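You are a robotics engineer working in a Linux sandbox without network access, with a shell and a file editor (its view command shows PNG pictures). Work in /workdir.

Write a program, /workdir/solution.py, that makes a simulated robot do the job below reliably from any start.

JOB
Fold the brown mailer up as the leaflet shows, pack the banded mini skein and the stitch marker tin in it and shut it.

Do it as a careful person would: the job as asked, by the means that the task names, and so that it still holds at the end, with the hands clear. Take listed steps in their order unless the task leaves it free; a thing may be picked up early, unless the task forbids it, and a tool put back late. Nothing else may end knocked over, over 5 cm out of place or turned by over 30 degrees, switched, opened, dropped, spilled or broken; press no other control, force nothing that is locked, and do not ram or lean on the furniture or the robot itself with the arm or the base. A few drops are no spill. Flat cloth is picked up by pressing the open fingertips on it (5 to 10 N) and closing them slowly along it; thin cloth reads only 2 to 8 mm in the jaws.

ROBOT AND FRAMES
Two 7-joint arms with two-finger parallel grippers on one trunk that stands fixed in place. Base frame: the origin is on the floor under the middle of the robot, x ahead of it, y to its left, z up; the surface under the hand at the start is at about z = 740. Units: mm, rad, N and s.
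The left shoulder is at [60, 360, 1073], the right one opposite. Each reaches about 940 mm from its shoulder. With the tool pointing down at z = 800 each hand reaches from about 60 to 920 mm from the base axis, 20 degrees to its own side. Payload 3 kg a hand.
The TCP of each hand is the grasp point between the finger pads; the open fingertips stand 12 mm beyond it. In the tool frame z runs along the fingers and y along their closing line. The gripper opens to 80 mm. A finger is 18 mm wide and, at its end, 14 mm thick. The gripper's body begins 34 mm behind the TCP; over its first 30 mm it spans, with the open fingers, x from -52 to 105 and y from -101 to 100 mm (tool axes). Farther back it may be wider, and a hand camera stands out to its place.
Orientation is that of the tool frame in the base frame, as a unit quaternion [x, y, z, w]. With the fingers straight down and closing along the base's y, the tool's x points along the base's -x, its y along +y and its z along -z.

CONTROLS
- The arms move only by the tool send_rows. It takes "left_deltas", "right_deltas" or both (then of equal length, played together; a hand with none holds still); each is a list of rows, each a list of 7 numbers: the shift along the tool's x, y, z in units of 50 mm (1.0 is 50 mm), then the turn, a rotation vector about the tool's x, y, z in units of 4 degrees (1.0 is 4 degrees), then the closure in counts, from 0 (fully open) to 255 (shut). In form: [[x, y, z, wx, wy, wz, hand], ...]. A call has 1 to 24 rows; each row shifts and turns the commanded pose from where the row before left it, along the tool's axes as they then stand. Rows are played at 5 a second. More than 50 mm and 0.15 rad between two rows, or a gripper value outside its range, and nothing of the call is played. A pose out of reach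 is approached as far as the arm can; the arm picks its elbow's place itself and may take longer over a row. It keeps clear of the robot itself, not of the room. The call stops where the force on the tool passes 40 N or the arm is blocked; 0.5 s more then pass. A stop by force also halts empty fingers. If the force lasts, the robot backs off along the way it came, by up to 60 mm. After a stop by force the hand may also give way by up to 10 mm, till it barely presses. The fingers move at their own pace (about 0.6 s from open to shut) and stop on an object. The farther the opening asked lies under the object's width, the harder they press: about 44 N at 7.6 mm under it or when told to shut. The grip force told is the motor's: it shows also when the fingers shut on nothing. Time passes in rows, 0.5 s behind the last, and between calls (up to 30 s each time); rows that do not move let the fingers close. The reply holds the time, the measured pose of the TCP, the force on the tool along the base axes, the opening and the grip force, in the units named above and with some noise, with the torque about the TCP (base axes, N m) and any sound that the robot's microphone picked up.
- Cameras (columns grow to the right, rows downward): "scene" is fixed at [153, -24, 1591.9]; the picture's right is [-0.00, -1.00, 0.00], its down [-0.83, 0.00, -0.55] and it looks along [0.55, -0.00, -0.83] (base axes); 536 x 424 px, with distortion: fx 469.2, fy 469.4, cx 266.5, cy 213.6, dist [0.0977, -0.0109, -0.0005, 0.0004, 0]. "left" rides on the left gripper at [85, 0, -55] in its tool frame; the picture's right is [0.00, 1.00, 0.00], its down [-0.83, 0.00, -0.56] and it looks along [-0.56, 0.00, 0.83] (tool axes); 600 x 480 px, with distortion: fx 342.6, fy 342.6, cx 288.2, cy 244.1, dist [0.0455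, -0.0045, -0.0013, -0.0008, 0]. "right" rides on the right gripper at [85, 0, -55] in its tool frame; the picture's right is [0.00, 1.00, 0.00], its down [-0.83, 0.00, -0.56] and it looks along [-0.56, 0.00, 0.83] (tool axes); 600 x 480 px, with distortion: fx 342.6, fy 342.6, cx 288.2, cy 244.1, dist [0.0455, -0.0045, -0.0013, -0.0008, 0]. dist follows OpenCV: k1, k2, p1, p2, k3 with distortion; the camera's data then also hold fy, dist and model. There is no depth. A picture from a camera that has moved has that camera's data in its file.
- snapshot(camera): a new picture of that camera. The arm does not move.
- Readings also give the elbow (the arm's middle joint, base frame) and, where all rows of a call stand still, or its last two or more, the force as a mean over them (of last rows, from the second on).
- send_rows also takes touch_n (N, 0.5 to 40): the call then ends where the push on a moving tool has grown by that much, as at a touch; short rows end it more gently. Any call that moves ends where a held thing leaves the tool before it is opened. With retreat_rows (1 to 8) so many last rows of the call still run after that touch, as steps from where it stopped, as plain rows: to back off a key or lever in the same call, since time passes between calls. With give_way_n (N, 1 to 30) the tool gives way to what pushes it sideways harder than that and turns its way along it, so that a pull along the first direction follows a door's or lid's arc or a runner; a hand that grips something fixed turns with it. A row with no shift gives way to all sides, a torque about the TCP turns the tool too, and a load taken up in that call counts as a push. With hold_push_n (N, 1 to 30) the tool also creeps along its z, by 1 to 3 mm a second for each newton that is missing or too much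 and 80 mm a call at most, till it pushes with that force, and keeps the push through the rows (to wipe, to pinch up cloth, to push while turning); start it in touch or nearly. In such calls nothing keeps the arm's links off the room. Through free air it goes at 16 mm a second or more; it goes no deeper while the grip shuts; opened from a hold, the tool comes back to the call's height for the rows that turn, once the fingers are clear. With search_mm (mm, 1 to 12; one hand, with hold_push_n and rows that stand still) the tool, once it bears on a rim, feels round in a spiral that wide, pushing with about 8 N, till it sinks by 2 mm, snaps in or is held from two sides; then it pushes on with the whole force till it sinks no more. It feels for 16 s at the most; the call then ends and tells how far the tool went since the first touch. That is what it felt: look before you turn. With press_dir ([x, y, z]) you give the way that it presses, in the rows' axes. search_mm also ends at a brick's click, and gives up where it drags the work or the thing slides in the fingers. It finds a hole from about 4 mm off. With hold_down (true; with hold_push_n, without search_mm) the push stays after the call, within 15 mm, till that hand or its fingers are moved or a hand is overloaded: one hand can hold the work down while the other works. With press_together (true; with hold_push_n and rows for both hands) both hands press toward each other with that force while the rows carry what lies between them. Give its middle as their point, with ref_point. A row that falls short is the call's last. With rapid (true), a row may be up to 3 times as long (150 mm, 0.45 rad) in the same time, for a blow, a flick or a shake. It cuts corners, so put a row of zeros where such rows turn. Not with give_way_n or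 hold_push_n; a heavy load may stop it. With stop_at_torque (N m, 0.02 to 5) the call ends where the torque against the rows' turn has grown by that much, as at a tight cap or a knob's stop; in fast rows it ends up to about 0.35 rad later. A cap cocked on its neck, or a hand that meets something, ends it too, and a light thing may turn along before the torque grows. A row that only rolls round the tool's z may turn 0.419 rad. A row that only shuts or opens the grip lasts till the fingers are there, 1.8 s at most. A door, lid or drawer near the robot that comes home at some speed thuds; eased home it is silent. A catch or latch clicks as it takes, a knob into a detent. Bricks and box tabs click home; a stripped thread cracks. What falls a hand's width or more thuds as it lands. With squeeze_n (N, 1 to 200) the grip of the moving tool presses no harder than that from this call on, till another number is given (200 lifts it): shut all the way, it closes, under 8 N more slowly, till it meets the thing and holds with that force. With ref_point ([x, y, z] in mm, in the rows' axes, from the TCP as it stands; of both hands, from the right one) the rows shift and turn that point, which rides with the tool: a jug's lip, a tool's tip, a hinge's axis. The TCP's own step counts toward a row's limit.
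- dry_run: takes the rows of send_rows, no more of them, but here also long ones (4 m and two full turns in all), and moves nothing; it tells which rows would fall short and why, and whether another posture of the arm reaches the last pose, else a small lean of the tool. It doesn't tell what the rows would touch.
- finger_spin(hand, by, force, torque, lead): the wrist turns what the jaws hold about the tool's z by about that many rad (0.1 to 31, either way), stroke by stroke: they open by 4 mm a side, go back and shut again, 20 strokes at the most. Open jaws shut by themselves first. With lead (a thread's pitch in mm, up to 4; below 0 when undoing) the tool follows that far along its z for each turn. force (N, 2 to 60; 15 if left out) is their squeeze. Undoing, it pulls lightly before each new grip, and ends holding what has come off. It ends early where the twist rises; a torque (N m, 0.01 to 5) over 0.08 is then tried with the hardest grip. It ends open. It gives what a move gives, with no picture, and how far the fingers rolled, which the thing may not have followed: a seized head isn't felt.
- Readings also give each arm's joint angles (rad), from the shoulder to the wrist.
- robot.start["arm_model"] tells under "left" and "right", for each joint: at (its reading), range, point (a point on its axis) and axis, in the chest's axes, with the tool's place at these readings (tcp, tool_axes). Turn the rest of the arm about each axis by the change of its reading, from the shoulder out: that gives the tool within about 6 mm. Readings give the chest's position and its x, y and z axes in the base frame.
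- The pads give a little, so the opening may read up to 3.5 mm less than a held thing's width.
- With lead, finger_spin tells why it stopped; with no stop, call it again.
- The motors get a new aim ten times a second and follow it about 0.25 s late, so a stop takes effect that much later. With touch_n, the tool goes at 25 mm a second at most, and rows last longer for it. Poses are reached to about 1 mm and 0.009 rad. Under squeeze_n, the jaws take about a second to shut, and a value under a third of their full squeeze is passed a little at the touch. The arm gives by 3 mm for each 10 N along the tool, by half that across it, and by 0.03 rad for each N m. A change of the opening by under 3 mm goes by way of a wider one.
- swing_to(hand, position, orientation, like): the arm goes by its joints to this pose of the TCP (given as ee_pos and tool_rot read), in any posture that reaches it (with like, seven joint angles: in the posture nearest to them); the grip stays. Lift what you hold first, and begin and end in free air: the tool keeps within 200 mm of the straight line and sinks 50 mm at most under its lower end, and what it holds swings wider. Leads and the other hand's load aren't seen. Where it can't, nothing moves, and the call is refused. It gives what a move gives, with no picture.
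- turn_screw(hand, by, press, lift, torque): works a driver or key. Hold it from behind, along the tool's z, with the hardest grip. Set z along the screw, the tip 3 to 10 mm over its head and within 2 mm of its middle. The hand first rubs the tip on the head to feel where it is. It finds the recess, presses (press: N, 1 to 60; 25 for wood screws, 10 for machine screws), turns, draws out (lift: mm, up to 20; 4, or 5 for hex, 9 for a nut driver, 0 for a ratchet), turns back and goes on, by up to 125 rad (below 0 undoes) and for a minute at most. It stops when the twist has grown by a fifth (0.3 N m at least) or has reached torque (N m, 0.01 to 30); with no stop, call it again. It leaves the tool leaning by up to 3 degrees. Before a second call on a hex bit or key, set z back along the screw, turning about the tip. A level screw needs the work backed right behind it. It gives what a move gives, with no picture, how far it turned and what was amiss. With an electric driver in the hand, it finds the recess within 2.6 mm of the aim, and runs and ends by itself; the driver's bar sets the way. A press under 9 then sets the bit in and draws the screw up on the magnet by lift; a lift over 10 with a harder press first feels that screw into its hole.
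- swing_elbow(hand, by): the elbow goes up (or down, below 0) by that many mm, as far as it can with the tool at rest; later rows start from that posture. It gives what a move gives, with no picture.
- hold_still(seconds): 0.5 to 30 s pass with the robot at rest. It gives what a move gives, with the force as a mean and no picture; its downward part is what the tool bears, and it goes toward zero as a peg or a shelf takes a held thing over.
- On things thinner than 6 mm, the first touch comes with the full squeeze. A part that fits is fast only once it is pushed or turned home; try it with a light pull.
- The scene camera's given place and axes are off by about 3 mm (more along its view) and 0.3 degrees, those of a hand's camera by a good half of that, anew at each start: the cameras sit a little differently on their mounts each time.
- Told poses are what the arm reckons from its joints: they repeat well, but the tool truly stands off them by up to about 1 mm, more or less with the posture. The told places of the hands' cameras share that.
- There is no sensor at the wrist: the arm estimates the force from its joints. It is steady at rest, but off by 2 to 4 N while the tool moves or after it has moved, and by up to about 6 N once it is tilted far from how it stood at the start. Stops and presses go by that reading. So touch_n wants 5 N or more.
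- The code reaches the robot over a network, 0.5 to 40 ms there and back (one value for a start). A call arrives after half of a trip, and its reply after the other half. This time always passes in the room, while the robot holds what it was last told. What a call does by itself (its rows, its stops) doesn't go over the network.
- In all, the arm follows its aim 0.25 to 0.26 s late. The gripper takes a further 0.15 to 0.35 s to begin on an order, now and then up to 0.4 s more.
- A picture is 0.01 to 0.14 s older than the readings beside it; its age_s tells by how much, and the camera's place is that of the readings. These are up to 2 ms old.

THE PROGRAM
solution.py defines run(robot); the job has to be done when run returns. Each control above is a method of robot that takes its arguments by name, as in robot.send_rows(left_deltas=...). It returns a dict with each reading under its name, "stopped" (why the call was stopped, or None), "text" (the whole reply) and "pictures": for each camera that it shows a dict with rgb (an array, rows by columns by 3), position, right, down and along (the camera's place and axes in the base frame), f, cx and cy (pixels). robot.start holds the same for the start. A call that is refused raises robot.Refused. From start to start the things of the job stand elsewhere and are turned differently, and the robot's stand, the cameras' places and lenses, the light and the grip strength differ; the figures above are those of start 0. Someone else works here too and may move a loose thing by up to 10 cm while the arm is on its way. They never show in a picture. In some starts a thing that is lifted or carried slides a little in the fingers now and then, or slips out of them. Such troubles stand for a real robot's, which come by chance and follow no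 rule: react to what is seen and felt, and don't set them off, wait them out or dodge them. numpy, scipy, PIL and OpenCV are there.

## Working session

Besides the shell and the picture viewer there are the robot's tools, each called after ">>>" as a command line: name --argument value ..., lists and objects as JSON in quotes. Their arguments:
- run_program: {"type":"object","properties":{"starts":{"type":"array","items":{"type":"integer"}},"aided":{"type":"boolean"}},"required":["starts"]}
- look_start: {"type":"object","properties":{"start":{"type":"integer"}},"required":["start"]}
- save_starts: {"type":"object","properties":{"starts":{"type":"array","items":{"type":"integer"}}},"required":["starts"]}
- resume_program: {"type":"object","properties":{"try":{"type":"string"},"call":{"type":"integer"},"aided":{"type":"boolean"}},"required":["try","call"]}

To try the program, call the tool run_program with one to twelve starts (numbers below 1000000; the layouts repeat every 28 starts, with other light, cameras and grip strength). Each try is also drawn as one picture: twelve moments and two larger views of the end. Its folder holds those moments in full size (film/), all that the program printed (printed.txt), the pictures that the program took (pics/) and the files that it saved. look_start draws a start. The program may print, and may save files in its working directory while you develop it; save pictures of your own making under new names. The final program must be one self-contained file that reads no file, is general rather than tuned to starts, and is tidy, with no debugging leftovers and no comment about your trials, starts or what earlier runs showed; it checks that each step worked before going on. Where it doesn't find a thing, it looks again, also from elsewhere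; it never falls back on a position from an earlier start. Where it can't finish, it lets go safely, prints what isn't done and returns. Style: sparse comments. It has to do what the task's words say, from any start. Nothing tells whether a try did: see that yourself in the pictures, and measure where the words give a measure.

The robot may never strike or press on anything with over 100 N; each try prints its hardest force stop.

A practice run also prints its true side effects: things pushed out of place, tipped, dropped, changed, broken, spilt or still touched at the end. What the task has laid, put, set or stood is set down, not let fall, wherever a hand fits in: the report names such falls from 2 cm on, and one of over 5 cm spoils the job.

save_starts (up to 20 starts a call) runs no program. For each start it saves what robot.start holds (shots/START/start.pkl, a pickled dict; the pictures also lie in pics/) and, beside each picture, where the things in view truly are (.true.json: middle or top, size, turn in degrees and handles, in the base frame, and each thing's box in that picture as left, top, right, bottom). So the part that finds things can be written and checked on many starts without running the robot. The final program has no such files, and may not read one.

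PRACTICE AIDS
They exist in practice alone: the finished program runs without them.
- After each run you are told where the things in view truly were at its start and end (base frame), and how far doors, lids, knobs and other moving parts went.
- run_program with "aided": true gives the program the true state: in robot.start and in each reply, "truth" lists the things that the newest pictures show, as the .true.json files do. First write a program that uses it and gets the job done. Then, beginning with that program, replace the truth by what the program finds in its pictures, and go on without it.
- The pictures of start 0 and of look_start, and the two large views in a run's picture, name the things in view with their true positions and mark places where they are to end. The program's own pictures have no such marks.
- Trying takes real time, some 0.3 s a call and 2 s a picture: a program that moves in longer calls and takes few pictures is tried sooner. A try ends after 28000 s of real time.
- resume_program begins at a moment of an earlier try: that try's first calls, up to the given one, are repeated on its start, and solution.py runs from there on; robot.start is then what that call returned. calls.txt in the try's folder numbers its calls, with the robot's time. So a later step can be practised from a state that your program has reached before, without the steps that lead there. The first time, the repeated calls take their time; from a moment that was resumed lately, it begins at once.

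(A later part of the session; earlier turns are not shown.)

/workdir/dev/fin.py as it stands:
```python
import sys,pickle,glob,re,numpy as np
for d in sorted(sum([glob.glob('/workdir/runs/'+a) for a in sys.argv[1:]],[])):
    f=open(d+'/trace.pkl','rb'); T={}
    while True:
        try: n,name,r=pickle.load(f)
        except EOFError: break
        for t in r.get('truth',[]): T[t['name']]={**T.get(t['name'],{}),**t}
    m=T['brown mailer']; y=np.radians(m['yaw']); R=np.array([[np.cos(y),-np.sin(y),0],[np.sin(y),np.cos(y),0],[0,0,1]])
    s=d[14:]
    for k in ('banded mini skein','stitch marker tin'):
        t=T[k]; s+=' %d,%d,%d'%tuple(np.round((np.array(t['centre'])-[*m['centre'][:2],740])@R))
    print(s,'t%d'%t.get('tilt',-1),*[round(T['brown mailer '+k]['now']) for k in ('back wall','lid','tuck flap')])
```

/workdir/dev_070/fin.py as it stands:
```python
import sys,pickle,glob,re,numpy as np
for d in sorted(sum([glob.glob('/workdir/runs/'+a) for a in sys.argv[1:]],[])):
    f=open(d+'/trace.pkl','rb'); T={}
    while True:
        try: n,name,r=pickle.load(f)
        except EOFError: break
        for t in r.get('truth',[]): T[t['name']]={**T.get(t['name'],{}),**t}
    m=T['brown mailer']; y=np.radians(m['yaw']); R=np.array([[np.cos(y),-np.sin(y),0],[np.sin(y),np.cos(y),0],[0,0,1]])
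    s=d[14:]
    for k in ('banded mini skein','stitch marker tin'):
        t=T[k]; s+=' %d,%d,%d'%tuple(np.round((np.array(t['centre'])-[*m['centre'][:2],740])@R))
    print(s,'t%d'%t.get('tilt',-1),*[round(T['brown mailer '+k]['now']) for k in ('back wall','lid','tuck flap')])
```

```bash
cd /workdir; ls; ls dev; wc -l dev/*.py; python3 dev/fin.py '071*'
```

```text
__pycache__
dev
dev_070
pics
runs
shots
solution.py
start0
t0.py
t1.py
base.py
dbg.py
e1.py
e2.py
e3.py
e4.py
e5.py
e6.py
e_side.py
ed.py
env.py
feas.pkl
feasA.pkl
feasB.pkl
fin.py
fold.py
geo.py
job.py
joints.py
k1.py
k2.py
k3.py
k4.py
k5.py
kin.py
lay.py
lg.sh
lid.py
lidlog.sh
log.sh
logs.sh
lt.py
maps.py
mk.sh
model.py
mont.py
pack.py
pk.py
pk2.py
pk3.py
plan.py
scene.py
sk.py
sk2.py
sk3.py
sk4.py
t_plan.py
t_rec.py
t_tab.py
tab.py
tk.py
view.py
vis0.py
   257 dev/base.py
    63 dev/dbg.py
    17 dev/e1.py
    12 dev/e2.py
    11 dev/e3.py
    41 dev/e4.py
    60 dev/e5.py
    11 dev/e6.py
    13 dev/e_side.py
     6 dev/ed.py
    47 dev/env.py
    12 dev/fin.py
   228 dev/fold.py
    11 dev/geo.py
   338 dev/job.py
     8 dev/joints.py
    23 dev/k1.py
    38 dev/k2.py
    18 dev/k3.py
    18 dev/k4.py
     9 dev/k5.py
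    98 dev/kin.py
     6 dev/lay.py
   112 dev/lid.py
    11 dev/lt.py
    17 dev/maps.py
   167 dev/model.py
    10 dev/mont.py
    69 dev/pack.py
    39 dev/pk.py
    40 dev/pk2.py
    42 dev/pk3.py
   102 dev/plan.py
   100 dev/scene.py
    12 dev/sk.py
    13 dev/sk2.py
    17 dev/sk3.py
     9 dev/sk4.py
    20 dev/t_plan.py
     5 dev/t_rec.py
    13 dev/t_tab.py
    14 dev/tab.py
    12 dev/tk.py
    98 dev/view.py
    10 dev/vis0.py
  2277 total
071_start0 -9,21,15 43,-11,12 t0 89 93 87
071_start1 -7,18,15 44,-11,12 t0 89 93 87
071_start2 0,20,15 44,-12,12 t0 89 92 87
071_start24 -10,10,15 42,-18,12 t0 89 93 87
071_start25 10,23,21 -41,-12,12 t0 89 93 87
071_start6 -2,4,15 -41,-17,12 t0 90 92 87
071_start7 -274,356,18 324,153,9 t0 85 1 16
071_start8 8,23,21 -43,-12,12 t0 90 92 87
```

```bash
cd /workdir; cat dev/base.py dev/pack.py
```

```text
import itertools
import re
from contextlib import suppress
from functools import partial

import numpy as np
import cv2
from scipy.optimize import least_squares
from scipy.spatial.transform import Rotation as Rot

A = np.array
UP = A([0., 0., 1.])
HANDS = ('left', 'right')
SIDE = {'left': -1, 'right': 1}
OTHER = {'left': 'right', 'right': 'left'}
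SHOULDER = {'left': A([60, 360, 1073.]), 'right': A([60, -360, 1073.])}
TIP, TABLE = 12., 740.
EASY = [.12, .3, .09, 2., 0., .9, -.8]


class Trouble(Exception):
    pass


def unit(v):
    v = A(v, float)
    return v / np.linalg.norm(v)


def rot(axis, deg):
    return Rot.from_euler(axis, deg, degrees=True).as_matrix()


def sin(deg):
    return np.sin(np.radians(deg))


def cos(deg):
    return np.cos(np.radians(deg))


def wrap(deg):
    return (deg + 180) % 360 - 180


def down(heading, lean=0):
    """Fingers down, camera toward the heading; the wrist leans toward the camera's side."""
    return rot('z', heading) @ rot('y', lean) @ np.diag([1., -1., -1.])


class Place:
    """A frame on the table; with side = -1 its x axis is mirrored."""

    def __init__(self, origin, yaw, side=1):
        self.o, self.yaw, self.side = A(origin, float), yaw, side
        self.R = rot('z', yaw) @ np.diag([side, 1., 1.])

    def of(self, hand):
        return Place(self.o, self.yaw, SIDE[hand])

    def at(self, p, R, gap=None, ref=(0, 0, TIP)):
        """The hand pose that puts the tool point ref at p."""
        tcp = self.o + self.R @ (A(p, float) - R @ A(ref, float))
        return tcp, self.R @ R @ np.diag([1., self.side, 1.]), gap

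    def world(self, p):
        return self.o + A(p, float) @ self.R.T

    def local(self, P):
        return (A(P, float) - self.o) @ self.R


def heading_of(R):
    return np.degrees(np.arctan2(R[0, 1], -R[1, 1]))


def twist(h, pose):
    """How far the wrist is rolled from the middle of its range, which ends at about 160 degrees."""
    x, y, _ = pose[0] - SHOULDER[h]
    return wrap(heading_of(pose[1]) - np.degrees(np.arctan2(y, x)) + 134 * SIDE[h])


def stretch(h, pose):
    """The distance from the shoulder to the wrist, which can be from about 220 to 718."""
    wrist = (pose[0] - SHOULDER[h]) @ pose[1] - [0, 0, 207]
    return np.hypot(np.hypot(*wrist[:2]) - 88, wrist[2])


class Mirrored:
    """The robot as seen in a mirror along its middle, for work on its left side."""
    FLIPS = {'deltas': [1, -1, 1, -1, 1, -1, 1], 'tool_rot': [-1, 1, -1, 1], 'orientation': [-1, 1, -1, 1],
             **dict.fromkeys(('ee_pos', 'elbow', 'position', 'press_dir', 'wrist_force', 'mean force'), [1, -1, 1])}

    def __init__(self, robot, readings):
        self.robot, self.Refused, self.start = robot, robot.Refused, self.flip(readings)

    def __getattr__(self, name):
        return lambda **args: self.flip(getattr(self.robot, name)(**self.flip(args)))

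    def flip(self, values):
        out = {}
        for key, value in values.items():
            hand, _, rest = key.partition('_')
            kind, key = (rest, OTHER[hand] + '_' + rest) if hand in HANDS else (key, key)
            if kind in self.FLIPS:
                value = [[v * f for v, f in zip(row, self.FLIPS[kind])] for row in value] if kind == 'deltas' else (A(value) * self.FLIPS[kind]).tolist()
            elif kind in ('hand', 'camera'):
                value = OTHER[value]
            elif kind == 'pictures':
                value = {OTHER.get(name, name): {**shot, **{k: A(shot[k]) * [1, -1, 1] for k in ('position', 'right', 'down', 'along')}}
                         for name, shot in value.items()}
            out[key] = value
        return out


class Arms:
    def __init__(self, robot):
        self.robot = robot
        self.last = robot.start
        self.gap = {h: float(robot.start[h + '_width']) for h in HANDS}
        self.aim = {h: self.pose(h) for h in HANDS}
        self.clicks = 0

    def pose(self, h):
        return A(self.last[h + '_ee_pos'], float), Rot.from_quat(self.last[h + '_tool_rot']).as_matrix()

    def point(self, h, ref=(0, 0, TIP)):
        p, R = self.pose(h)
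        return p + R @ A(ref, float)

    def force(self, h):
        return A(self.last.get(h + '_mean force', self.last[h + '_wrist_force']), float)

    def width(self, h):
        return self.last[h + '_width']

    def note(self, reply):
        self.last = reply
        self.clicks += str(reply.get('heard')).count('click')

    def wait(self, seconds):
        self.note(self.robot.hold_still(seconds=seconds))

    def move(self, h, *poses, **opts):
        return self.play({h: poses}, **opts)

    def shift(self, h, by, gap=None, **opts):
        p, R = self.aim[h]
        return self.move(h, (p + by, R, gap), **opts)

    def sync(self, h):
        self.aim[h] = (self.pose(h)[0], self.aim[h][1])

    def leave(self, h, *poses, **opts):
        """Moves out into free air, where the measured pose tells the commanded one."""
        self.move(h, *poses, **opts)
        if np.linalg.norm(self.pose(h)[0] - self.aim[h][0]) > 1.5:
            self.wait(.5)
            self.sync(h)

    def feel_table(self, h):
        """Lowers the fingertips from just above the table and tells at what height they meet it."""
        self.shift(h, UP * (TABLE - 4.5 - self.point(h)[2]), step=.4, touch_n=6)
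        reached = self.point(h)[2] - TABLE
        height = reached if reached > -2 else .2
        self.move(h, (self.pose(h)[0] + UP * (height + 1.5 - reached), self.aim[h][1], None), step=2)
        self.sync(h)
        return height

    def settle(self, h):
        """Brings the arm into its easy posture, with the hand where it is."""
        p, R = self.aim[h]
        with suppress(self.robot.Refused):
            self.note(self.robot.swing_to(hand=h, position=p.tolist(), orientation=Rot.from_matrix(R).as_quat().tolist(), like=EASY))

    def travel(self, goals, height=0, **opts):
        """Goes up, across at no less than that height of the fingertips, and down, turning each wrist within its range."""
        paths = {}
        for h, (p, R, gap) in goals.items():
            p0, R0 = self.aim[h]
            a, b = (A([*q[:2], max(q[2], TABLE + TIP + height)]) for q in (p0, p))
            turn, about = heading_of(R) - heading_of(R0), twist(h, (p, R)) - twist(h, (p0, R0))
            turn = about + wrap(turn - about)
            lean = Rot.from_matrix((rot('z', turn) @ R0).T @ R).as_rotvec()
            paths[h] = [(a + (b - a) * t, rot('z', turn * t) @ R0 @ Rot.from_rotvec(lean * t).as_matrix(), gap if t else None)
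                        for t in np.linspace(0, 1, 4)] + [(p, R, gap)]
        self.play(paths, **opts)

    def stand(self, goals, height=0):
        """Travels to poses in free air and settles there, and also on the way if the arms get no farther."""
        for _ in range(2):
            try:
                return self.travel(goals, height)
            except Trouble:
                pass
            finally:
                for h in goals:
                    self.settle(h)

    def snapshot(self, h):
        return self.robot.snapshot(camera=h)['pictures'][h], self.last

    def jaws(self, h, gap, **opts):
        self.move(h, *[(*self.aim[h], gap)] * 2, **opts)
        return self.width(h)

    def play(self, paths, step=40., turn=8.4, carry=False, **opts):
        """Moves the hands through their lists of (position, rotation, gap); tells whether a touch ended it."""
        rows = self.subdivide(paths, step, turn)
        while rows:
            part, rows, before = rows[:24], rows[24:], dict(self.aim)
            deltas = {h + '_deltas': [self.row(h, *r[h]) for r in part] for h in paths}
            self.note(self.robot.send_rows(**deltas, **opts))
            why = self.last['stopped'] or ''
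            short = [v for k, v in self.last.items() if 'out of reach' in k]
            if 'as much as was asked' in why and not short:
                for h in paths:
                    self.aim[h] = self.nearest(h, [before[h]] + [r[h][:2] for r in part])
                return True
            if not (why or short):
                continue
            for h in HANDS if why else paths:
                self.aim[h] = self.pose(h)
            if 'touch_n' in opts and 'force on the tool' in why:
                return True
            if short or carry or 'left the tool' not in why:
                raise Trouble(why or 'out of reach: %s' % short[0])
            done = re.search(r'row (\d+)', why)
            rest = (part[int(done[1]):] if done else []) + rows or part[-1:]
            rows = self.subdivide({h: [r[h] for r in rest] for h in paths}, step, turn)
        return False

    def subdivide(self, paths, step, turn):
        now = {h: (*self.aim[h], self.gap[h]) for h in paths}
        rows = []
        for goals in zip(*paths.values()):
            legs = {h: (p - now[h][0], Rot.from_matrix(now[h][1].T @ R).as_rotvec(), now[h][2] if g is None else g)
                    for h, (p, R, g) in zip(paths, goals)}
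            size = max(max(np.linalg.norm(d) / step, np.degrees(np.linalg.norm(w)) / turn) for d, w, _ in legs.values())
            n = max(1, int(np.ceil(size - 1e-6)))
            rows += [{h: (now[h][0] + d * k / n, now[h][1] @ Rot.from_rotvec(w * k / n).as_matrix(), g)
                      for h, (d, w, g) in legs.items()} for k in range(1, n + 1)]
            now = rows[-1]
        return rows

    def row(self, h, p, R, gap):
        p0, R0 = self.aim[h]
        self.aim[h], self.gap[h] = (p, R), gap
        turn = np.degrees(Rot.from_matrix(R0.T @ R).as_rotvec())
        return [*map(float, R0.T @ (p - p0) / 50), *map(float, turn / 4), int(np.clip(round(255 - gap * 255 / 80), 0, 255))]

    def nearest(self, h, line):
        here, spots = self.pose(h)[0], []
        for (a, _), (b, R) in zip(line, line[1:]):
            t = np.clip((here - a) @ (b - a) / max((b - a) @ (b - a), 1e-9), 0, 1)
            spots.append((a + t * (b - a), R))
        return min(spots, key=lambda s: np.linalg.norm(s[0] - here))

WIDTH = {'skein': 35, 'tin': 48}
BODY = {'skein': corners((-38, 0, 38), (0,), (-17,)), 'tin': A([(0, 0, -17.)])}


def grips(name, packing):
    """Ways to hold a thing, as fingertips and rotation in its own frame, each with a cost."""
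    if name == 'tin':
        return [(0, A([0, 0, -8. if packing else -12]), down(heading)) for heading in range(0, 360, 15)]
    holds = [(36, 22, 0)] if packing else [(0, 0, 0)] + list(itertools.product((40,), (0, 15, 25, 35), range(-20, 21, 5)))
    out = []
    for (off, lean, roll), end, camera in itertools.product(holds, (0, 180), (0, 180)):
        if lean < 25 or not camera:
            tips = [-off, 0, -14 + 9 * sin(lean) + 33 * abs(sin(roll))]
            R = rot('x', roll) @ rot('y', -lean) @ down(camera)
            out.append((.1 * off + .1 * lean + abs(roll), rot('z', end) @ tips, rot('z', end) @ R))
    return out


class Chooser:
    """Chooses how to take the skein or the tin, and where to put it by."""

    def __init__(self, plan, things, bad_grips, box):
        self.plan, self.table, self.things, self.bad_grips, self.box = plan, plan.table, things, bad_grips, box

    def awkward(self, name, h, pose, box=None):
        points, reach = hand_points(pose, WIDTH[name] + 20), stretch(h, pose)
        cost = (.02 * abs(reach - 480) + .3 * over(reach, 690) + 10 * over(reach, 712) + over(270, reach) + .02 * abs(twist(h, pose)) + 3 * over(abs(twist(h, pose)), 140)
                + 2 * over(8, self.table.room(points)).max() + .1 * over(SIDE[h] * pose[0][1], 0))
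        low = points[points[:, 2] < TABLE + 48] * [1, 1, 0] + UP * TABLE
        cost += 3 * over(20, self.table.room(low)).max()
        cost += 15 * sum(np.linalg.norm(p - pose[0]) < 25 and np.trace(R.T @ pose[1]) > 2.75 for p, R, _ in self.bad_grips)
        for other, T in self.things.items():
            if other != name:
                cost += 3 * over(WIDTH[other] / 2 + 10, np.linalg.norm(points[:8, None, :2] - T.world(BODY[other])[:, :2], axis=2)).max()
        if box:
            local = box.local(points)
            for middle, half in (((0, 0, 0), (110, 70, 85)), ((0, 85, 150), (165, 60, 105))):
                cost += 3 * over((A(half) - np.abs(local - middle)).min(1), 0).max()
        return cost

    def picks(self, name, T, packing=False):
        box = self.box or packing and self.plan.work
        return sorted(((cost + self.awkward(name, h, T.at(*grip), box), h, grip) for h in HANDS for cost, *grip in grips(name, packing)), key=lambda c: c[0])

    def clearance(self, name, places):
        """How well the thing would lie out of the way, and on the table, at these places."""
        t, points = self.table, A([T.world(BODY[name]) for T in places])
        gaps = [sample(self.plan.free, t.pixel(points)), t.room(points) + 10, t.margin(points) - 10, sample(t.bare, t.pixel(points)) + 10]
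        gaps += [np.linalg.norm(points - p, axis=2) - 45 for other, T in self.things.items() if other != name for p in T.world(BODY[other])]
        return A(gaps).min(2) - WIDTH[name] / 2

    def in_the_way(self, name):
        return self.clearance(name, [self.things[name]])[0, 0] < 10

    def parking(self, name):
        T, (_, h, grip) = self.things[name], self.picks(name, self.things[name])[0]
        spots = grid((550, 50), 560, 16, T.o[2]).reshape(-1, 3)
        spots = spots[(self.table.margin(spots) > 30) & (np.abs(np.linalg.norm((spots - SHOULDER[h])[:, :2], axis=1) - 540) < 280)]
        places = [Place(p, yaw) for p in spots for yaw in T.yaw + np.arange(0, 360, 45 if name == 'skein' else 90)]
        gaps = self.clearance(name, places)
        costs = 4 * over(20, gaps.min(0)) + .2 * over(50, gaps).sum(0) + [.05 * np.linalg.norm(P.o - T.o) + .03 * abs(wrap(P.yaw - T.yaw)) for P in places]
        best = np.inf, None
        for i in np.argsort(costs):
            cost = costs[i] + (self.awkward(name, h, places[i].at(*grip)) if costs[i] < best[0] else 0)
            if cost < best[0]:
                best = min(best, (cost + over(self.picks(name, places[i], True)[0][0], 15), places[i]), key=lambda c: c[0])
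        self.cost = best[0]
        return h, grip, best[1]
```

```bash
cd /workdir; cat dev/job.py
```

```text
class Job:
    def __init__(self, robot):
        self.a, self.cameras = Arms(robot), {h: Camera() for h in HANDS}
        self.mailer = self.plan = self.seen = self.load = self.task = self.aim = None
        self.things, self.mirror, self.let_in, self.lid_home, self.bad_grips = {}, 1, set(), False, []

    @property
    def M(self):
        return self.mailer.place()

    def chooser(self, box=None):
        return Chooser(self.plan, self.things, self.bad_grips, box)

    def views(self, *hands, zoom=1):
        return [View(*self.a.snapshot(h), self.cameras[h], zoom) for h in hands or HANDS]

    def overview(self):
        """Yields ever more pictures of the table from high above."""
        a, shots = self.a, []
        for stops in ([(690, 80, 250), (410, 115, 285)], [(560, 320, 240), (560, -180, 240)]):
            for x, y, apart in stops:
                a.travel({h: Place([x, self.mirror * y, TABLE], 0).at([0, -SIDE[h] * apart, 380], down(180, -11), 80) for h in HANDS}, 280)
                shots += [(h, a.snapshot(h)) for h in HANDS]
            for h in () if self.plan else HANDS:
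                self.cameras[h].white = colour_cast([s[0]['rgb'] for k, s in shots if k == h])
            yield [View(*s, self.cameras[h]) for h, s in shots]

    def survey(self):
        for views in self.overview():
            self.mailer, self.things = find_blank(views), {name: T for name in WIDTH if (T := find_thing(name, views))}
            if self.mailer and len(self.things) == 2:
                break
        else:
            raise Trouble('the flat mailer, the skein or the tin is not in sight')
        middle = self.M.world(grid(PIVOT, 70, 7, 3))
        for camera in self.cameras.values():
            seen = np.concatenate([v.sample(v.tan, middle)[v.sample(v.clear, middle) > .99] for v in views if v.camera is camera])
            camera.card *= np.median(seen) / .14 if len(seen) > 20 else 1
        self.plan = Plan(Table(views, self.mailer, self.things), self.M, (1, -1) if self.mirror > 0 else (1,))
        if self.plan.work.side < 0:
            self.a, self.mirror = Arms(Mirrored(self.a.robot, self.a.last)), -1
            self.cameras = {OTHER[h]: camera for h, camera in self.cameras.items()}
            self.survey()

    def stand_by(self, *hands, outward=10):
        self.a.stand({h: Place([*SHOULDER[h][:2], TABLE], -outward * SIDE[h]).at([380, 0, 290], down(-140 * SIDE[h])) for h in hands}, 280)

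    def search(self, name):
        """Looks for a thing that has gone astray; tells whether it lies outside the box."""
        found = next(filter(None, (find_thing(name, views) for views in self.overview())), None)
        if found and (np.abs(self.M.local(found.o)[:2]) < [95, 56]).all():
            self.let_in.add(name)
        elif found:
            self.things[name] = found
        self.look()
        return name in self.things

    def take(self, name, h, grip, height):
        a, T, (tips, R) = self.a, self.things.pop(name), grip
        self.stand_by(OTHER[h], outward=50)
        self.bad_grips.append(T.at(tips, R))
        a.travel({h: T.at(tips + [0, 0, 55 + 160 * over(0, R[2, 0])], R, 80)}, height)
        seen = find_thing(name, self.views(h), T.o, 150)
        if not seen:
            raise Trouble('the %s is no longer there' % name)
        seen = Place(seen.o, T.yaw + (name == 'skein') * wrap(2 * (seen.yaw - T.yaw)) / 2)
        if np.linalg.norm(seen.o - T.o) > 15 or abs(seen.yaw - T.yaw) > 15:
            self.things[name] = seen
            raise Trouble('the %s was moved' % name)
        a.move(h, seen.at(tips + [0, 0, 30], R, WIDTH[name] + 14))
        if a.move(h, seen.at(tips, R), step=3, touch_n=9):
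            raise Trouble('the fingers met something beside the %s' % name)
        a.move(h, *[seen.at(tips - [0, 0, 10 * abs(R[2, 1])], R, 0)] * 7, squeeze_n=20)
        self.load = name, h, a.aim[h]
        a.shift(h, UP * 15, step=8, carry=True)
        self.check_load()
        self.bad_grips.pop()

    def check_load(self):
        name, h, _ = self.load
        if not WIDTH[name] * (.2 if name == 'skein' else .85) < self.a.width(h) < WIDTH[name] + 8:
            self.load = None
            raise Trouble('the %s is not in the fingers' % name)

    def set_down(self, p, R, height, spare=20, nudge=0):
        a, (name, h, _) = self.a, self.load
        a.travel({h: (p + UP * 25, R, None)}, height, step=25, carry=True)
        self.check_load()
        a.move(h, (p, R, None), step=3, touch_n=9, carry=True)
        self.load = None
        if np.any(nudge):
            a.shift(h, nudge + UP, step=3)
        a.jaws(h, 0, squeeze_n=1)
        a.jaws(h, WIDTH[name] + spare, squeeze_n=200)
        a.leave(h, (a.aim[h][0] + UP * 25, R, None))

    def headroom(self, h, goal):
        """How high to carry a thing, so that it passes over the standing lid where the way crosses the box."""
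        x, y, _ = self.M.local(np.linspace(self.a.aim[h][0], goal, 20)).T
        return 300 if ((np.abs(x) < 200) & (np.abs(y - 60) < 150)).any() else 160

    def put_by(self, name, box=None):
        h, grip, spot = self.chooser(box).parking(name)
        self.take(name, h, grip, 270 if box else 130)
        self.set_down(*spot.at(*grip)[:2], 270 if box else 42)
        self.things[name] = spot

    def slide(self, way):
        """Cages the flat blank between both hands and slides it as far along the way as they reach; returns the rest of the way."""
        a, (n, pair) = self.a, best_stroke(way)
        if n < 2:
            raise Trouble('the blank is out of reach')

        def cage(*stops, **opts):
            return a.play({h: [notch(W, pair[h], clear, floor[h] + z) for W, clear, z in stops] for h in HANDS}, **opts)
        self.stand_by(*HANDS)
        a.travel({h: notch(way[0], pair[h], 8, 40) for h in HANDS}, 130)
        seen = self.mailer.fit(self.views(zoom=.4), dict(x=5, y=5, yaw=2))
        M, floor = seen.place(), dict.fromkeys(HANDS, 0)
        if seen.share < .6 or np.linalg.norm(M.o - way[0].o) > 15:
            raise Trouble('the blank is not where it was')
        cage((M, 8, 32), (M, 8, 8), step=10)
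        cage((M, 8, 4), step=2)
        floor = {h: a.feel_table(h) for h in HANDS}
        cage((M, 8, 1), step=.6)
        cage((M, 1.5, 1), step=3)
        for i in range(1, n, 6):
            if cage(*[(W, 1.5, 1) for W in way[i:min(i + 6, n)]], step=20, touch_n=20):
                n = 1 + np.argmin([sum(np.linalg.norm(notch(W, pair[h], 1.5, 1)[0] - a.pose(h)[0]) for h in HANDS) for W in way[:n]])
                a.aim = {h: a.pose(h) for h in HANDS}
                break
            for h in HANDS:
                a.sync(h)
        cage((way[n - 1], 8, 5), (way[n - 1], 8, 60))
        self.mailer = self.mailer.but(pose_of(way[n - 1]))
        return way[n - 1:]

    def bring(self):
        """Clears the way and slides the blank to where the hands reach all round it."""
        self.survey()
        for name in WIDTH:
            if self.chooser().in_the_way(name):
                self.put_by(name)
        way = self.plan.way
        for _ in range(8):
            if len(way) > 1:
                way = self.slide(way)
        self.look()
        if np.linalg.norm(self.M.o - way[-1].o) > 15 or abs(wrap(self.M.yaw - way[-1].yaw)) > 6:
            raise Trouble('the blank did not follow the hands')
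        for spot, heading in (([190, 150, 230], 65), ([190, 40, 150], -65)):
            self.a.travel({h: self.M.of(h).at(spot, down(heading), 80) for h in HANDS})
            self.seen += self.views()
        self.mailer = calibrate(self.mailer, self.seen)

    def look(self, aim=(), hands=HANDS):
        """Looks at the mailer from the side; aim holds what the last moves should have made of it."""
        a, M = self.a, self.M

        def post(h, turn):
            sides = np.arange(np.interp(M.o[0], [380, 500], [25, -20]), 61, 5) + turn
            posts = [M.of(h).at([200 * cos(side), 200 * sin(side), 270 + turn], down(side, 15), 80) for side in sides]
            return next((p for p in posts if stretch(h, p) > 265), posts[-1])
        for turn, stray in ((0, 1), (25, 3), (12, 6)):
            a.stand({h: post(h, turn) for h in hands})
            self.seen = self.views(*hands)
            found = self.mailer.follow(self.seen, dict(aim), stray)
            if found.share > .6:
                self.mailer = found
                return
        raise Trouble('the mailer cannot be made out in the pictures')

    def share_inside(self, name, spot, half):
        points = self.M.world(grid(spot, half, 2, 20))
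        return max(np.mean(TINT[name](v.sample(v.rgb, points)) * (np.abs(self.M.local(points)[..., 1]) < 50)) for v in self.seen)

    def packed(self, name):
        return self.share_inside(name, (0, 0), 80) > .01 or name not in self.things and not self.search(name) and name in self.let_in

    def start_walls(self):
        Folder(self.a).start_walls(self.M, self.mailer['front'], self.mailer['tuck'])

    def walls(self):
        f, raised = Folder(self.a), self.mailer['back'] > 30
        if raised:
            f.prop_front(self.M)
        else:
            f.fold_front(self.M)
            f.pull_back(self.M)
        f.fold_back(self.M, 95 if raised else 156)

    def ears(self, h):
        f, M = Folder(self.a), self.plan.work
        f.hold_front(OTHER[h], self.M, M)
        self.mailer = self.mailer.but(pose_of(M))
        f.fold_ears(h, M)
        f.drop_front(OTHER[h], M)

    def start_sides(self):
        Folder(self.a).start_sides(self.M, {h: self.mailer[h + ' inner'] for h in HANDS})

    def side(self):
        """Locks one more side; one that has sprung open waits until the other holds the back wall up."""
        f, M, m = Folder(self.a), self.plan.work, self.mailer
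        sprung = {h: m[h + ' outer'] > 30 and m[h + ' top'] + m[h + ' inner'] > 65 for h in HANDS[::-1] if h not in self.locked}
        h = min(sprung, key=sprung.get)
        if sprung[h] and not self.locked:
            raise Trouble('both sides have sprung open')
        self.aim = dict.fromkeys(('back', h + ' outer', h + ' top', h + ' inner'), 90)
        f.hold_front(OTHER[h], self.M, M, 45)
        self.mailer = m.but(pose_of(M))
        if m[h + ' outer'] < 30:
            f.raise_side(h, M)
        f.roll_side(h, M, not self.locked, m['lid'], sprung[h])
        self.mailer = self.mailer.but({h + ' ' + part: 90 for part in ('outer', 'top', 'inner', 'front ear', 'back ear')})

    @property
    def locked(self):
        return [h for h in HANDS if self.mailer[h + ' outer'] > 75]

    def pack(self, name):
        self.plan.shrink_to(self.M)
        if name not in self.things and not self.search(name):
            raise Trouble('the %s is not in sight' % name)
        a, M = self.a, self.M
        if self.chooser(M).picks(name, self.things[name], True)[0][0] > 30:
            self.put_by(name, M)
        _, h, (tips, R) = self.chooser(M).picks(name, self.things[name], True)[0]
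        if name == 'skein':
            ahead = R[0, 0] * tips[0] < 0
            end, hold = h if ahead else OTHER[h], rot('x', 40) @ rot('y', 9) @ down(-22 if ahead else 158)
            spot, above, back = [-5, 13, 70], [-5, -7, 155], 0
        else:
            # The tin is pushed back, since the tuck flap needs the strip along the front wall.
            end, hold = min(HANDS, key=lambda k: self.share_inside('skein', (SIDE[k] * 65, 0), 40)), tilted(-12)
            spot, above, back = [39, -22, 17], [39, -18, 107], 14
        self.take(name, h, (tips, R), 270)
        beside, level = M.of(h).world([250, -80, 195]), down(heading_of(M.of(end).at(spot, hold)[1]))
        a.travel({h: (beside, level, None)}, self.headroom(h, beside), step=25, carry=True)
        self.look(hands=[OTHER[h]])
        self.stand_by(OTHER[h])
        self.check_load()
        M = self.M.of(end)
        p, R, _ = M.at(spot, hold)
        a.move(h, M.at(above, hold), (p + UP * 25, R, None), step=20, carry=True)
        self.let_in.add(name)
        self.set_down(p, R, 0, 6, M.R @ [0, back, 0])
        a.move(h, M.at(above, hold), (M.of(h).world([170, -90, 280]), level, None))
        a.settle(h)

    @property
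    def lid(self):
        return self.mailer['lid'] + self.mailer['back'] - 90

    def crease(self):
        Closer(self.a).crease(self.M, self.lid, self.mailer['tuck'])

    def lower(self):
        Closer(self.a).lower(self.M, self.lid, self.mailer['left wing'])

    def shut(self):
        tucked = self.lid > 58 and self.mailer['tuck'] > 75
        if self.lid > 42 and not tucked:
            Closer(self.a).reopen(self.M, self.lid, self.mailer['tuck'])
            self.look({'lid': 30})
        self.lid_home = Closer(self.a).tuck_in(self.M, tucked)

    def let_go(self):
        """Sets down what is carried, opens both hands and lifts them clear."""
        a = self.a
        a.aim = {h: a.pose(h) for h in HANDS}
        if self.load:
            with suppress(Trouble):
                self.check_load()
                _, h, (p, R) = self.load
                self.set_down(p, R, self.headroom(h, p))
        self.load = None
        for h in HANDS:
            with suppress(Trouble):
                a.jaws(h, min(a.width(h) + 24, 80), squeeze_n=200)
        for h in HANDS * 2:
            p, R = a.aim[h]
            if p[2] < TABLE + 270:
                p = p - 70 * R[:, 2]
                with suppress(Trouble):
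                    a.leave(h, (p, R, None), (A([*p[:2], TABLE + 290]), R, None), step=15)

    def tried(self, action):
        try:
            action()
            return True
        except Trouble as trouble:
            print('Hitch:', trouble)
            self.let_go()
            return False

    def steps(self):
        """Yields what is to be done, how, the crease angles that it should leave, and the test of it."""
        def past(angle, *creases):
            return lambda: all(self.mailer[c] > angle for c in creases)
        ears = {h: (h + ' front ear', h + ' back ear') for h in HANDS}
        yield 'lifting the front and back', self.start_walls, {'front': 20, 'tuck': 20}, past(LIFTED, 'front', 'tuck')
        yield ('folding the front and back', self.walls, {'front': 89, 'back': 80, 'lid': -8, 'tuck': 15, **dict.fromkeys(sum(ears.values(), ()), -13)},
               past(68, 'front', 'back'))
        for h in HANDS[::-1]:
            yield 'folding the ears in', partial(self.ears, h), {'back': 70, **dict(zip(ears[h], (93, 84)))}, past(68, *ears[h])
        yield 'lifting the sides', self.start_sides, {'left inner': 17, 'right inner': 17}, past(LIFTED, 'left inner', 'right inner')
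        yield 'locking the first side', self.side, {}, lambda: self.locked
        yield 'locking the second side', self.side, {}, lambda: len(self.locked) == 2
        for name in WIDTH:
            yield 'packing the ' + name, partial(self.pack, name), {}, partial(self.packed, name)
        yield 'creasing the flaps of the lid', self.crease, {'tuck': 56, 'right wing': 92}, lambda: past(42, 'tuck')() and past(75, 'right wing')()
        yield 'lowering the lid', self.lower, {'lid': 32, 'left wing': 92}, lambda: self.lid > 15 and past(75, 'left wing')()
        yield 'shutting the lid', self.shut, {'lid': 94, 'tuck': 86}, lambda: self.lid_home and self.lid > 85

    def work(self):
        self.task = 'laying the blank out'
        if not any(self.tried(self.bring) for _ in range(6)):
            raise Trouble('it failed six times')
        for self.task, action, self.aim, done in self.steps():
            for _ in range(4):
                self.tried(action)
                self.look(self.aim)
                if done():
                    break
            else:
                raise Trouble('it failed four times')


def run(robot):
    job = Job(robot)
    try:
        job.work()
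        print('The mailer is folded, packed and shut.')
    except (Trouble, robot.Refused) as trouble:
        job.let_go()
        print('Not done: %s and all that follows it (%s).' % (job.task, trouble))
```

```bash
cd /workdir; cat dev/lg.sh; sh dev/lg.sh 071_start7 'STEP 7' 'NONE' 220 | head -60; cat dev/e5.py dev/mk.sh
```

```text
# usage: lg.sh run 'from-regex' 'to-regex' [width]
awk "/$2/{p=1} p{print} p&&/$3/&&c++>=0{if(n>0)exit} p{n++}" /workdir/runs/$1/log.txt | grep -v "stand_by\|overview\| look l" | sed 's/stopped in row.*/STOP/; s/the force on the tool passed its limit.*/force/; s/ y999 t99//g; s/ [0-9]*s / /; s/  */ /g' | cut -c1-${4:-150}
STEP 7 packing the skein after call 261
262 stand r(527 -115 290.0)w80.0 
264 take l(-240 320 71.9)w80.0 
266 take l(-241 320 47.1)w49.0 
267 take l(-240 321 16.9)w49.0 
268 take l(-240 320 14.1)w12.1 |S 886 61 754 
269 take l(-241 321 28.6)w1.6 |S 882 71 764 
Hitch: the skein is not in the fingers
270 let_go l(-240 321 28.5)w25.4 |S 895 66 758 
271 let_go r(527 -115 289.9)w80.0 
272 let_go l(-240 290 278.7)w25.4 
274 stand l(-186 -68 269.0)w80.0 r(190 -65 269.4)w80.0 
LOOK [(0, 99), (-80, 99), (-105, 99)] 1.4 -1.8 0.4 
285 stand l(-186 -68 270.5)w80.0 r(190 -65 270.2)w80.0 
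LOOK [(0, 99), (-80, 99), (-130, 99)] 1.6 -1.5 0.4 
290 stand r(527 -115 290.3)w80.0 
292 take l(-235 335 271.0)w80.0 left hand out of reach, approached as far as the arm can: row 19 (row 19: the arm is stretched; short by 7.0 mm and 0.035 rad)
Hitch: out of reach: row 19 (row 19: the arm is stretched; short by 7.0 mm and 0.035 rad)
293 let_go l(-235 335 271.4)w80.0 
294 let_go r(527 -115 289.9)w80.0 
295 stand l(-187 -67 270.8)w80.0 r(189 -65 271.4)w80.0 
LOOK [(0, 99), (-80, 99), (-133, 99)] 1.6 -1.5 0.4 
306 stand l(-186 -68 270.0)w80.0 r(190 -65 270.0)w80.0 
LOOK [(0, 99), (-80, 99), (-120, 99)] 1.4 -1.6 0.4 
311 stand r(528 -115 289.7)w80.0 
313 take l(-235 332 271.0)w80.0 left hand out of reach, approached as far as the arm can: row 13 (row 13: the arm is stretched; short by 10.0 mm and 0.017 rad)
Hitch: out of reach: row 13 (row 13: the arm is stretched; short by 10.0 mm and 0.017 rad)
314 let_go l(-236 333 270.6)w80.0 
315 let_go r(527 -115 290.3)w80.0 
316 stand l(-186 -68 269.6)w80.0 r(189 -66 269.1)w80.0 
LOOK [(0, 99), (-80, 99), (-128, 99)] 1.2 -1.6 0.4 
327 stand l(-187 -68 269.9)w80.0 r(190 -65 270.0)w80.0 
LOOK [(0, 99), (-80, 99), (-120, 99)] 1.4 -1.3 0.4 
332 stand r(527 -114 290.2)w80.0 
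334 take l(-235 335 270.7)w80.0 left hand out of reach, approached as far as the arm can: row 19 (row 19: the arm is stretched; short by 7.0 mm and 0.035 rad)
Hitch: out of reach: row 19 (row 19: the arm is stretched; short by 7.0 mm and 0.035 rad)
335 let_go l(-235 335 271.0)w80.0 
336 let_go r(527 -115 290.4)w80.0 
337 stand l(-189 -68 270.6)w80.0 r(189 -64 270.1)w80.0 
LOOK [(0, 99), (-80, 99), (-124, 99)] 1.5 -1.6 0.4 
348 stand l(-186 -68 269.6)w80.0 r(190 -65 270.1)w80.0 
LOOK [(0, 99), (-80, 99), (-129, 99)] 1.4 -1.4 0.4 
353 let_go l(-186 -68 269.9)w80.0 
354 let_go r(190 -65 270.0)w80.0 
Not done: packing the skein and all that follows it (it failed four times).

import time, zlib, base64
SHOTS = []
_snap = Arms.snapshot
def _snapshot(self, h):
    s = _snap(self, h); SHOTS.append((h, s)); return s
Arms.snapshot = _snapshot

def dump(job, kind, before, **k):
    with open('looks.pkl', 'ab') as fh:
        pickle.dump(dict(kind=kind, shots=list(SHOTS), cams={h: dict(vars(c)) for h, c in job.cameras.items()}, before=before and before.state, true=true_state() if TRUE else None,
                         things={n: TRUE.get(n) for n in ('banded mini skein', 'stitch marker tin')}, flip=FLIP[0], **k), fh)
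    del SHOTS[:]

Plain = Job
class Job(Plain):
    first = -1
    def views(self, *hands, **k):
        FLIP[0] = self.mirror
        if SHOTS: dump(self, 'other', self.mailer)
        return Plain.views(self, *hands, **k)
    def look(self, aim=(), **k):
        old = self.mailer
        try: Plain.look(self, aim, **k)
        finally:
            dump(self, 'look', old, expected=dict(aim))
            m = self.mailer
            if TRUE:
                T = m.but(true_state())
                print('LOOK', getattr(old, 'scores', ''), ' '.join('%.1f' % wrap(m[k] - T[k]) for k in ('x', 'y', 'yaw')), ' '.join('%s %.0f(%.0f)' % (k, m[k], T[k]) for k in PANELS if abs(m[k] - T[k]) > (12 if 'ear' in k else 4.5)))
            else: print('LOOK', getattr(old, 'scores', ''), ' '.join('%s %.0f' % (k, m[k]) for k in ['x', 'y', 'yaw', *aim]))
    def steps(self):
        for i, s in enumerate(Plain.steps(self)):
            if i < self.first: continue
            if i > LAST: return
            print('STEP', i, s[0], 'after call', SPY.n)
            t, pl = self.plan.table, lambda P: (P.o, P.yaw)
            pickle.dump(dict(i=i, cams={h: dict(vars(c)) for h, c in self.cameras.items()}, mirror=self.mirror, let_in=self.let_in, mailer=self.mailer.state, things={k: pl(v) for k, v in self.things.items()}, work=pl(self.plan.work),
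                 edges=t.edges, distance=np.int16(np.clip(t.distance, -99, 99)), bare=np.int16(np.clip(t.bare, -99, 99))), open('state%d.pkl' % i, 'wb'))
            yield s
    def bring(self):
        if not STATE:
            Plain.bring(self)
            return print('CAL', [(c.mount * [1, 1, 1, 1e3, 1e3, 1e3]) for c in self.cameras.values()], TRUE and ['%.1f' % wrap(self.mailer[k] - true_state()[k]) for k in ('x', 'y', 'yaw')])
        s = pickle.loads(zlib.decompress(base64.b64decode(STATE)))
        for h in HANDS: vars(self.cameras[h]).update(s['cams'][h])
        for k in ('mirror', 'let_in'): setattr(self, k, s[k])
        self.first, self.mailer, self.things = s['i'], Mailer(**s['mailer']), {k: Place(*v) for k, v in s['things'].items()}
        if self.mirror < 0: self.a = Arms(Mirrored(self.a.robot, self.a.last))
        self.plan = p = Plan.__new__(Plan); p.table = t = Table.__new__(Table); p.work = Place(*s['work'])
        t.points, t.edges, t.distance, t.bare = grid((650, 0), 800, 4, TABLE), s['edges'], np.float32(s['distance']), np.float32(s['bare'])
        self.mailer = self.mailer.but(REDO or {}); self.look()

_run = run
def run(robot):
    global SPY
    SPY = Spy(robot)
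    try: _run(SPY)
    except Exception: print(traceback.format_exc())
    builtins.print(''.join(l[:150].rstrip() + '\n' for l in open('log.txt') if l.startswith(('Hitch', 'Not done', 'The mailer', 'Traceback'))))
cd /workdir/dev; cat base.py dbg.py view.py model.py fold.py lid.py scene.py plan.py pack.py job.py e5.py > ../solution.py
python3 - "$@" <<'P' >> ../solution.py
import sys,zlib,base64
a=sys.argv[1:]+['']*4
print('STATE = %r'%(base64.b64encode(zlib.compress(open('/workdir/runs/%s/state%s.pkl'%(a[0],a[1]),'rb').read())) if a[0] else None))
print('LAST =',a[2] or 99); print('REDO =',a[3] or 0)
P
python3 -m py_compile ../solution.py; python3 -m pyflakes ../solution.py 2>/dev/null | grep -v redefinition
```

```bash
cd /workdir; sh dev/lg.sh 071_start7 '.' 'STEP 0' 200 | grep -v "cage\|feel_table" | head -50; ls runs/071_start7 runs/071_start7/pics | head -120 | tr '\n' ' '; cat dev/dbg.py
```

```text
7 stand l(863 -120 289.6)w80.0 
9 take r(-9 350 60.6)w80.0 
11 take r(-9 351 35.0)w62.0 
12 take r(-10 351 5.2)w62.0 
13 take r(-10 351 5.2)w46.5 
14 take r(-10 351 19.9)w46.5 |T 368 -337 764 y52 t0 
15 set_down r(-266 237 31.0)w46.5 |T 600 -494 775 y52 t0 
16 set_down r(-265 237 5.2)w46.5 |T 600 -493 749 y52 t0 
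17 set_down r(-265 237 5.0)w47.3 
18 set_down r(-265 237 5.0)w68.3 
19 set_down r(-265 237 30.1)w68.3 
20 stand l(602 -111 290.1)w80.0 r(-121 340 289.7)w68.3 
23 slide l(162 -70 39.1)w0.0 r(-104 235 39.1)w0.0 
39 stand l(-98 -560 290.0)w0.0 r(167 249 290.7)w0.0 
42 slide l(-158 -83 40.2)w0.0 r(90 238 39.5)w0.0 
56 stand l(-195 -47 270.0)w80.0 r(195 -45 269.9)w80.0 
LOOK [(0, 89), (-80, 89), (-127, 89)] -0.8 1.1 0.0 
61 bring l(-191 149 229.7)w80.0 r(189 149 230.1)w80.0 
64 bring l(-191 39 151.0)w80.0 r(189 39 151.3)w80.0 
CAL [array([ 0.7, 1.4, 0.3, 1.2, 1.1, -0.7]), array([-0.6, 1.9, -4.7, 1.7, 2.1, -3. ])] ['0.6', '0.0', '-0.1']
STEP 0 lifting the front and back after call 66
runs/071_start7: calls.txt film film.png log.txt looks.pkl pics printed.txt solution.py state0.pkl state1.pkl state2.pkl state3.pkl state4.pkl state5.pkl state6.pkl state7.pkl trace.pkl  runs/071_start7/pics: 000_left.json 000_left.png 000_right.json 000_right.png 000_scene.json 000_scene.png 002_left.json 002_left.png 003_right.json 003_right.png 006_left.json 006_left.png 007_right.json 007_right.png 012_right.json 012_right.png 031_left.json 031_left.png 032_right.json 032_right.png 057_left.json 057_left.png 058_right.json 058_right.png 077_left.json 077_left.png 078_right.json 078_right.png 081_left.json 081_left.png 082_right.json 082_right.png 084_left.json 084_left.png 085_right.json 085_right.png 104_left.json 104_left.png 105_right.json 105_right.png 140_left.json 140_left.png 141_right.json 141_right.png 170_left.json 170_left.png 171_right.json 171_right.png 198_left.json 198_left.png 199_right.json 199_right.png 216_left.json 216_left.png 217_right.json 217_right.png 258_left.json 258_left.png 259_right.json 259_right.png 303_left.json 303_left.png 304_right.json 304_right.png 309_left.json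 309_left.png 321_left.json 321_left.png 322_right.json 322_right.png 325_left.json 325_left.png 326_right.json 326_right.png 328_left.json 328_left.png 329_right.json 329_right.png 333_left.json 333_left.png 334_right.json 334_right.png 343_left.json 343_left.png 344_right.json 344_right.png 347_left.json 347_left.png 348_right.json 348_right.png 350_left.json 350_left.png 351_right.json 351_right.png 355_left.json 355_left.png 356_right.json 356_right.png 365_left.json 365_left.png 
import builtins, traceback, pickle
np.set_printoptions(precision=1, suppress=True, linewidth=200)
SHORT = {'front wall': 'F', 'back wall': 'B', 'lid': 'lid', 'tuck flap': 'tuck', 'left front ear': 'lfe', 'left back ear': 'lbe', 'right front ear': 'rfe', 'right back ear': 'rbe', 'left outer wall': 'lo', 'left wall top': 'lt', 'left inner wall': 'li', 'right outer wall': 'ro', 'right wall top': 'rt', 'right inner wall': 'ri', 'left lid wing': 'lw', 'right lid wing': 'rw'}
TRUE = {}
FLIP = [1]

def print(*a, f='log.txt', **k):
    with open(f, 'a') as fh:
        builtins.print(*a, file=fh, **k)

def angles(T, old={}):
    s = ''
    for k, v in SHORT.items():
        t = T.get('brown mailer ' + k)
        if t and abs(t['now'] - old.get(v, 0)) > 1.5:
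            old[v] = t['now']; s += '%s=%.0f ' % (v, t['now'])
    for k, v in (('brown mailer', 'M'), ('banded mini skein', 'S'), ('stitch marker tin', 'T')):
        m = T.get(k)
        if m and np.abs(A([*m['centre'], m.get('yaw', 999), m.get('tilt', 99)]) - old.get(v, 0)).max() > 1.5:
            old[v] = [*m['centre'], m.get('yaw', 999), m.get('tilt', 99)]; s += '|%s %d %d %d y%d t%d' % (v, *old[v])
    return s

def true_place(r=None, k='brown mailer'):
    m = TRUE[k]
    return Place([m['centre'][0], m['centre'][1] * FLIP[0], 740], m['yaw'] if FLIP[0] > 0 else wrap(180 - m['yaw']))

def true_state():
    M = true_place()
    s = dict(x=M.o[0], y=M.o[1], z=740., yaw=M.yaw)
    for k in SHORT:
        if 'brown mailer ' + k in TRUE:
            n = k.replace(' wall', '').replace(' flap', '').replace('lid wing', 'wing')
            if FLIP[0] < 0 and n.split()[0] in HANDS: n = OTHER[n.split()[0]] + n[n.index(' '):]
            s[n] = TRUE['brown mailer ' + k]['now']
    return s

class Spy:
    def __init__(self, robot, n=0):
        self._r = robot; self.start = robot.start; self.Refused = robot.Refused; self.n = n; self.M = None
        TRUE.update({t['name']: t for t in robot.start.get('truth', [])})
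    def __getattr__(self, name):
        def call(**k):
            r = getattr(self._r, name)(**k)
            if name == 'dry_run': return r
            self.n += 1
            T = {t['name']: t for t in r.get('truth', [])}; TRUE.update({k: {**TRUE.get(k, {}), **t} for k, t in T.items()})
            st = [f for f in traceback.extract_stack()[:-1] if f.name not in ('play', 'move', 'shift', 'jaws', 'wait', 'leave', 'travel', '<lambda>', 'both', 'pinch')][-1]
            M = Place([*TRUE['brown mailer']['centre'][:2], 740], TRUE['brown mailer']['yaw']) if 'brown mailer' in TRUE else self.M() if self.M else Place([0, 0, 740], 0)
            s = ''
            for h in HANDS:
                if h + '_deltas' in k:
                    p = A(r[h + '_ee_pos']) + Rot.from_quat(r[h + '_tool_rot']).as_matrix()[:, 2] * TIP
                    F = A(r[h + '_wrist_force']) @ M.R
                    s += ' %s(%.0f %.0f %.1f)%sw%.1f' % (h[0], *M.local(p), 'F(%.0f %.0f %.0f)' % tuple(F) if np.linalg.norm(F) > 6 else '', r[h + '_width'])
            odd = [l[:130] for l in r['text'].split('\n') if not l.startswith(('left_', 'right_', 'chest', 'time', 'left joints', 'right joints', 'stops so')) and name not in ('snapshot', 'swing_to')]
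            odd = ['touch' if 'as much as' in l else l for l in odd]
            s += ' ' + angles(T) + ' ' + ' '.join(odd)
            if s.strip(): print('%d %.0fs %s%s' % (self.n, r.get('time', 0), st.name if name != 'snapshot' else 'pic', s))
            with open('trace.pkl', 'ab') as fh:
                pickle.dump((self.n, name, {a: b for a, b in r.items() if a != 'pictures'}), fh)
            return r
        return call
```

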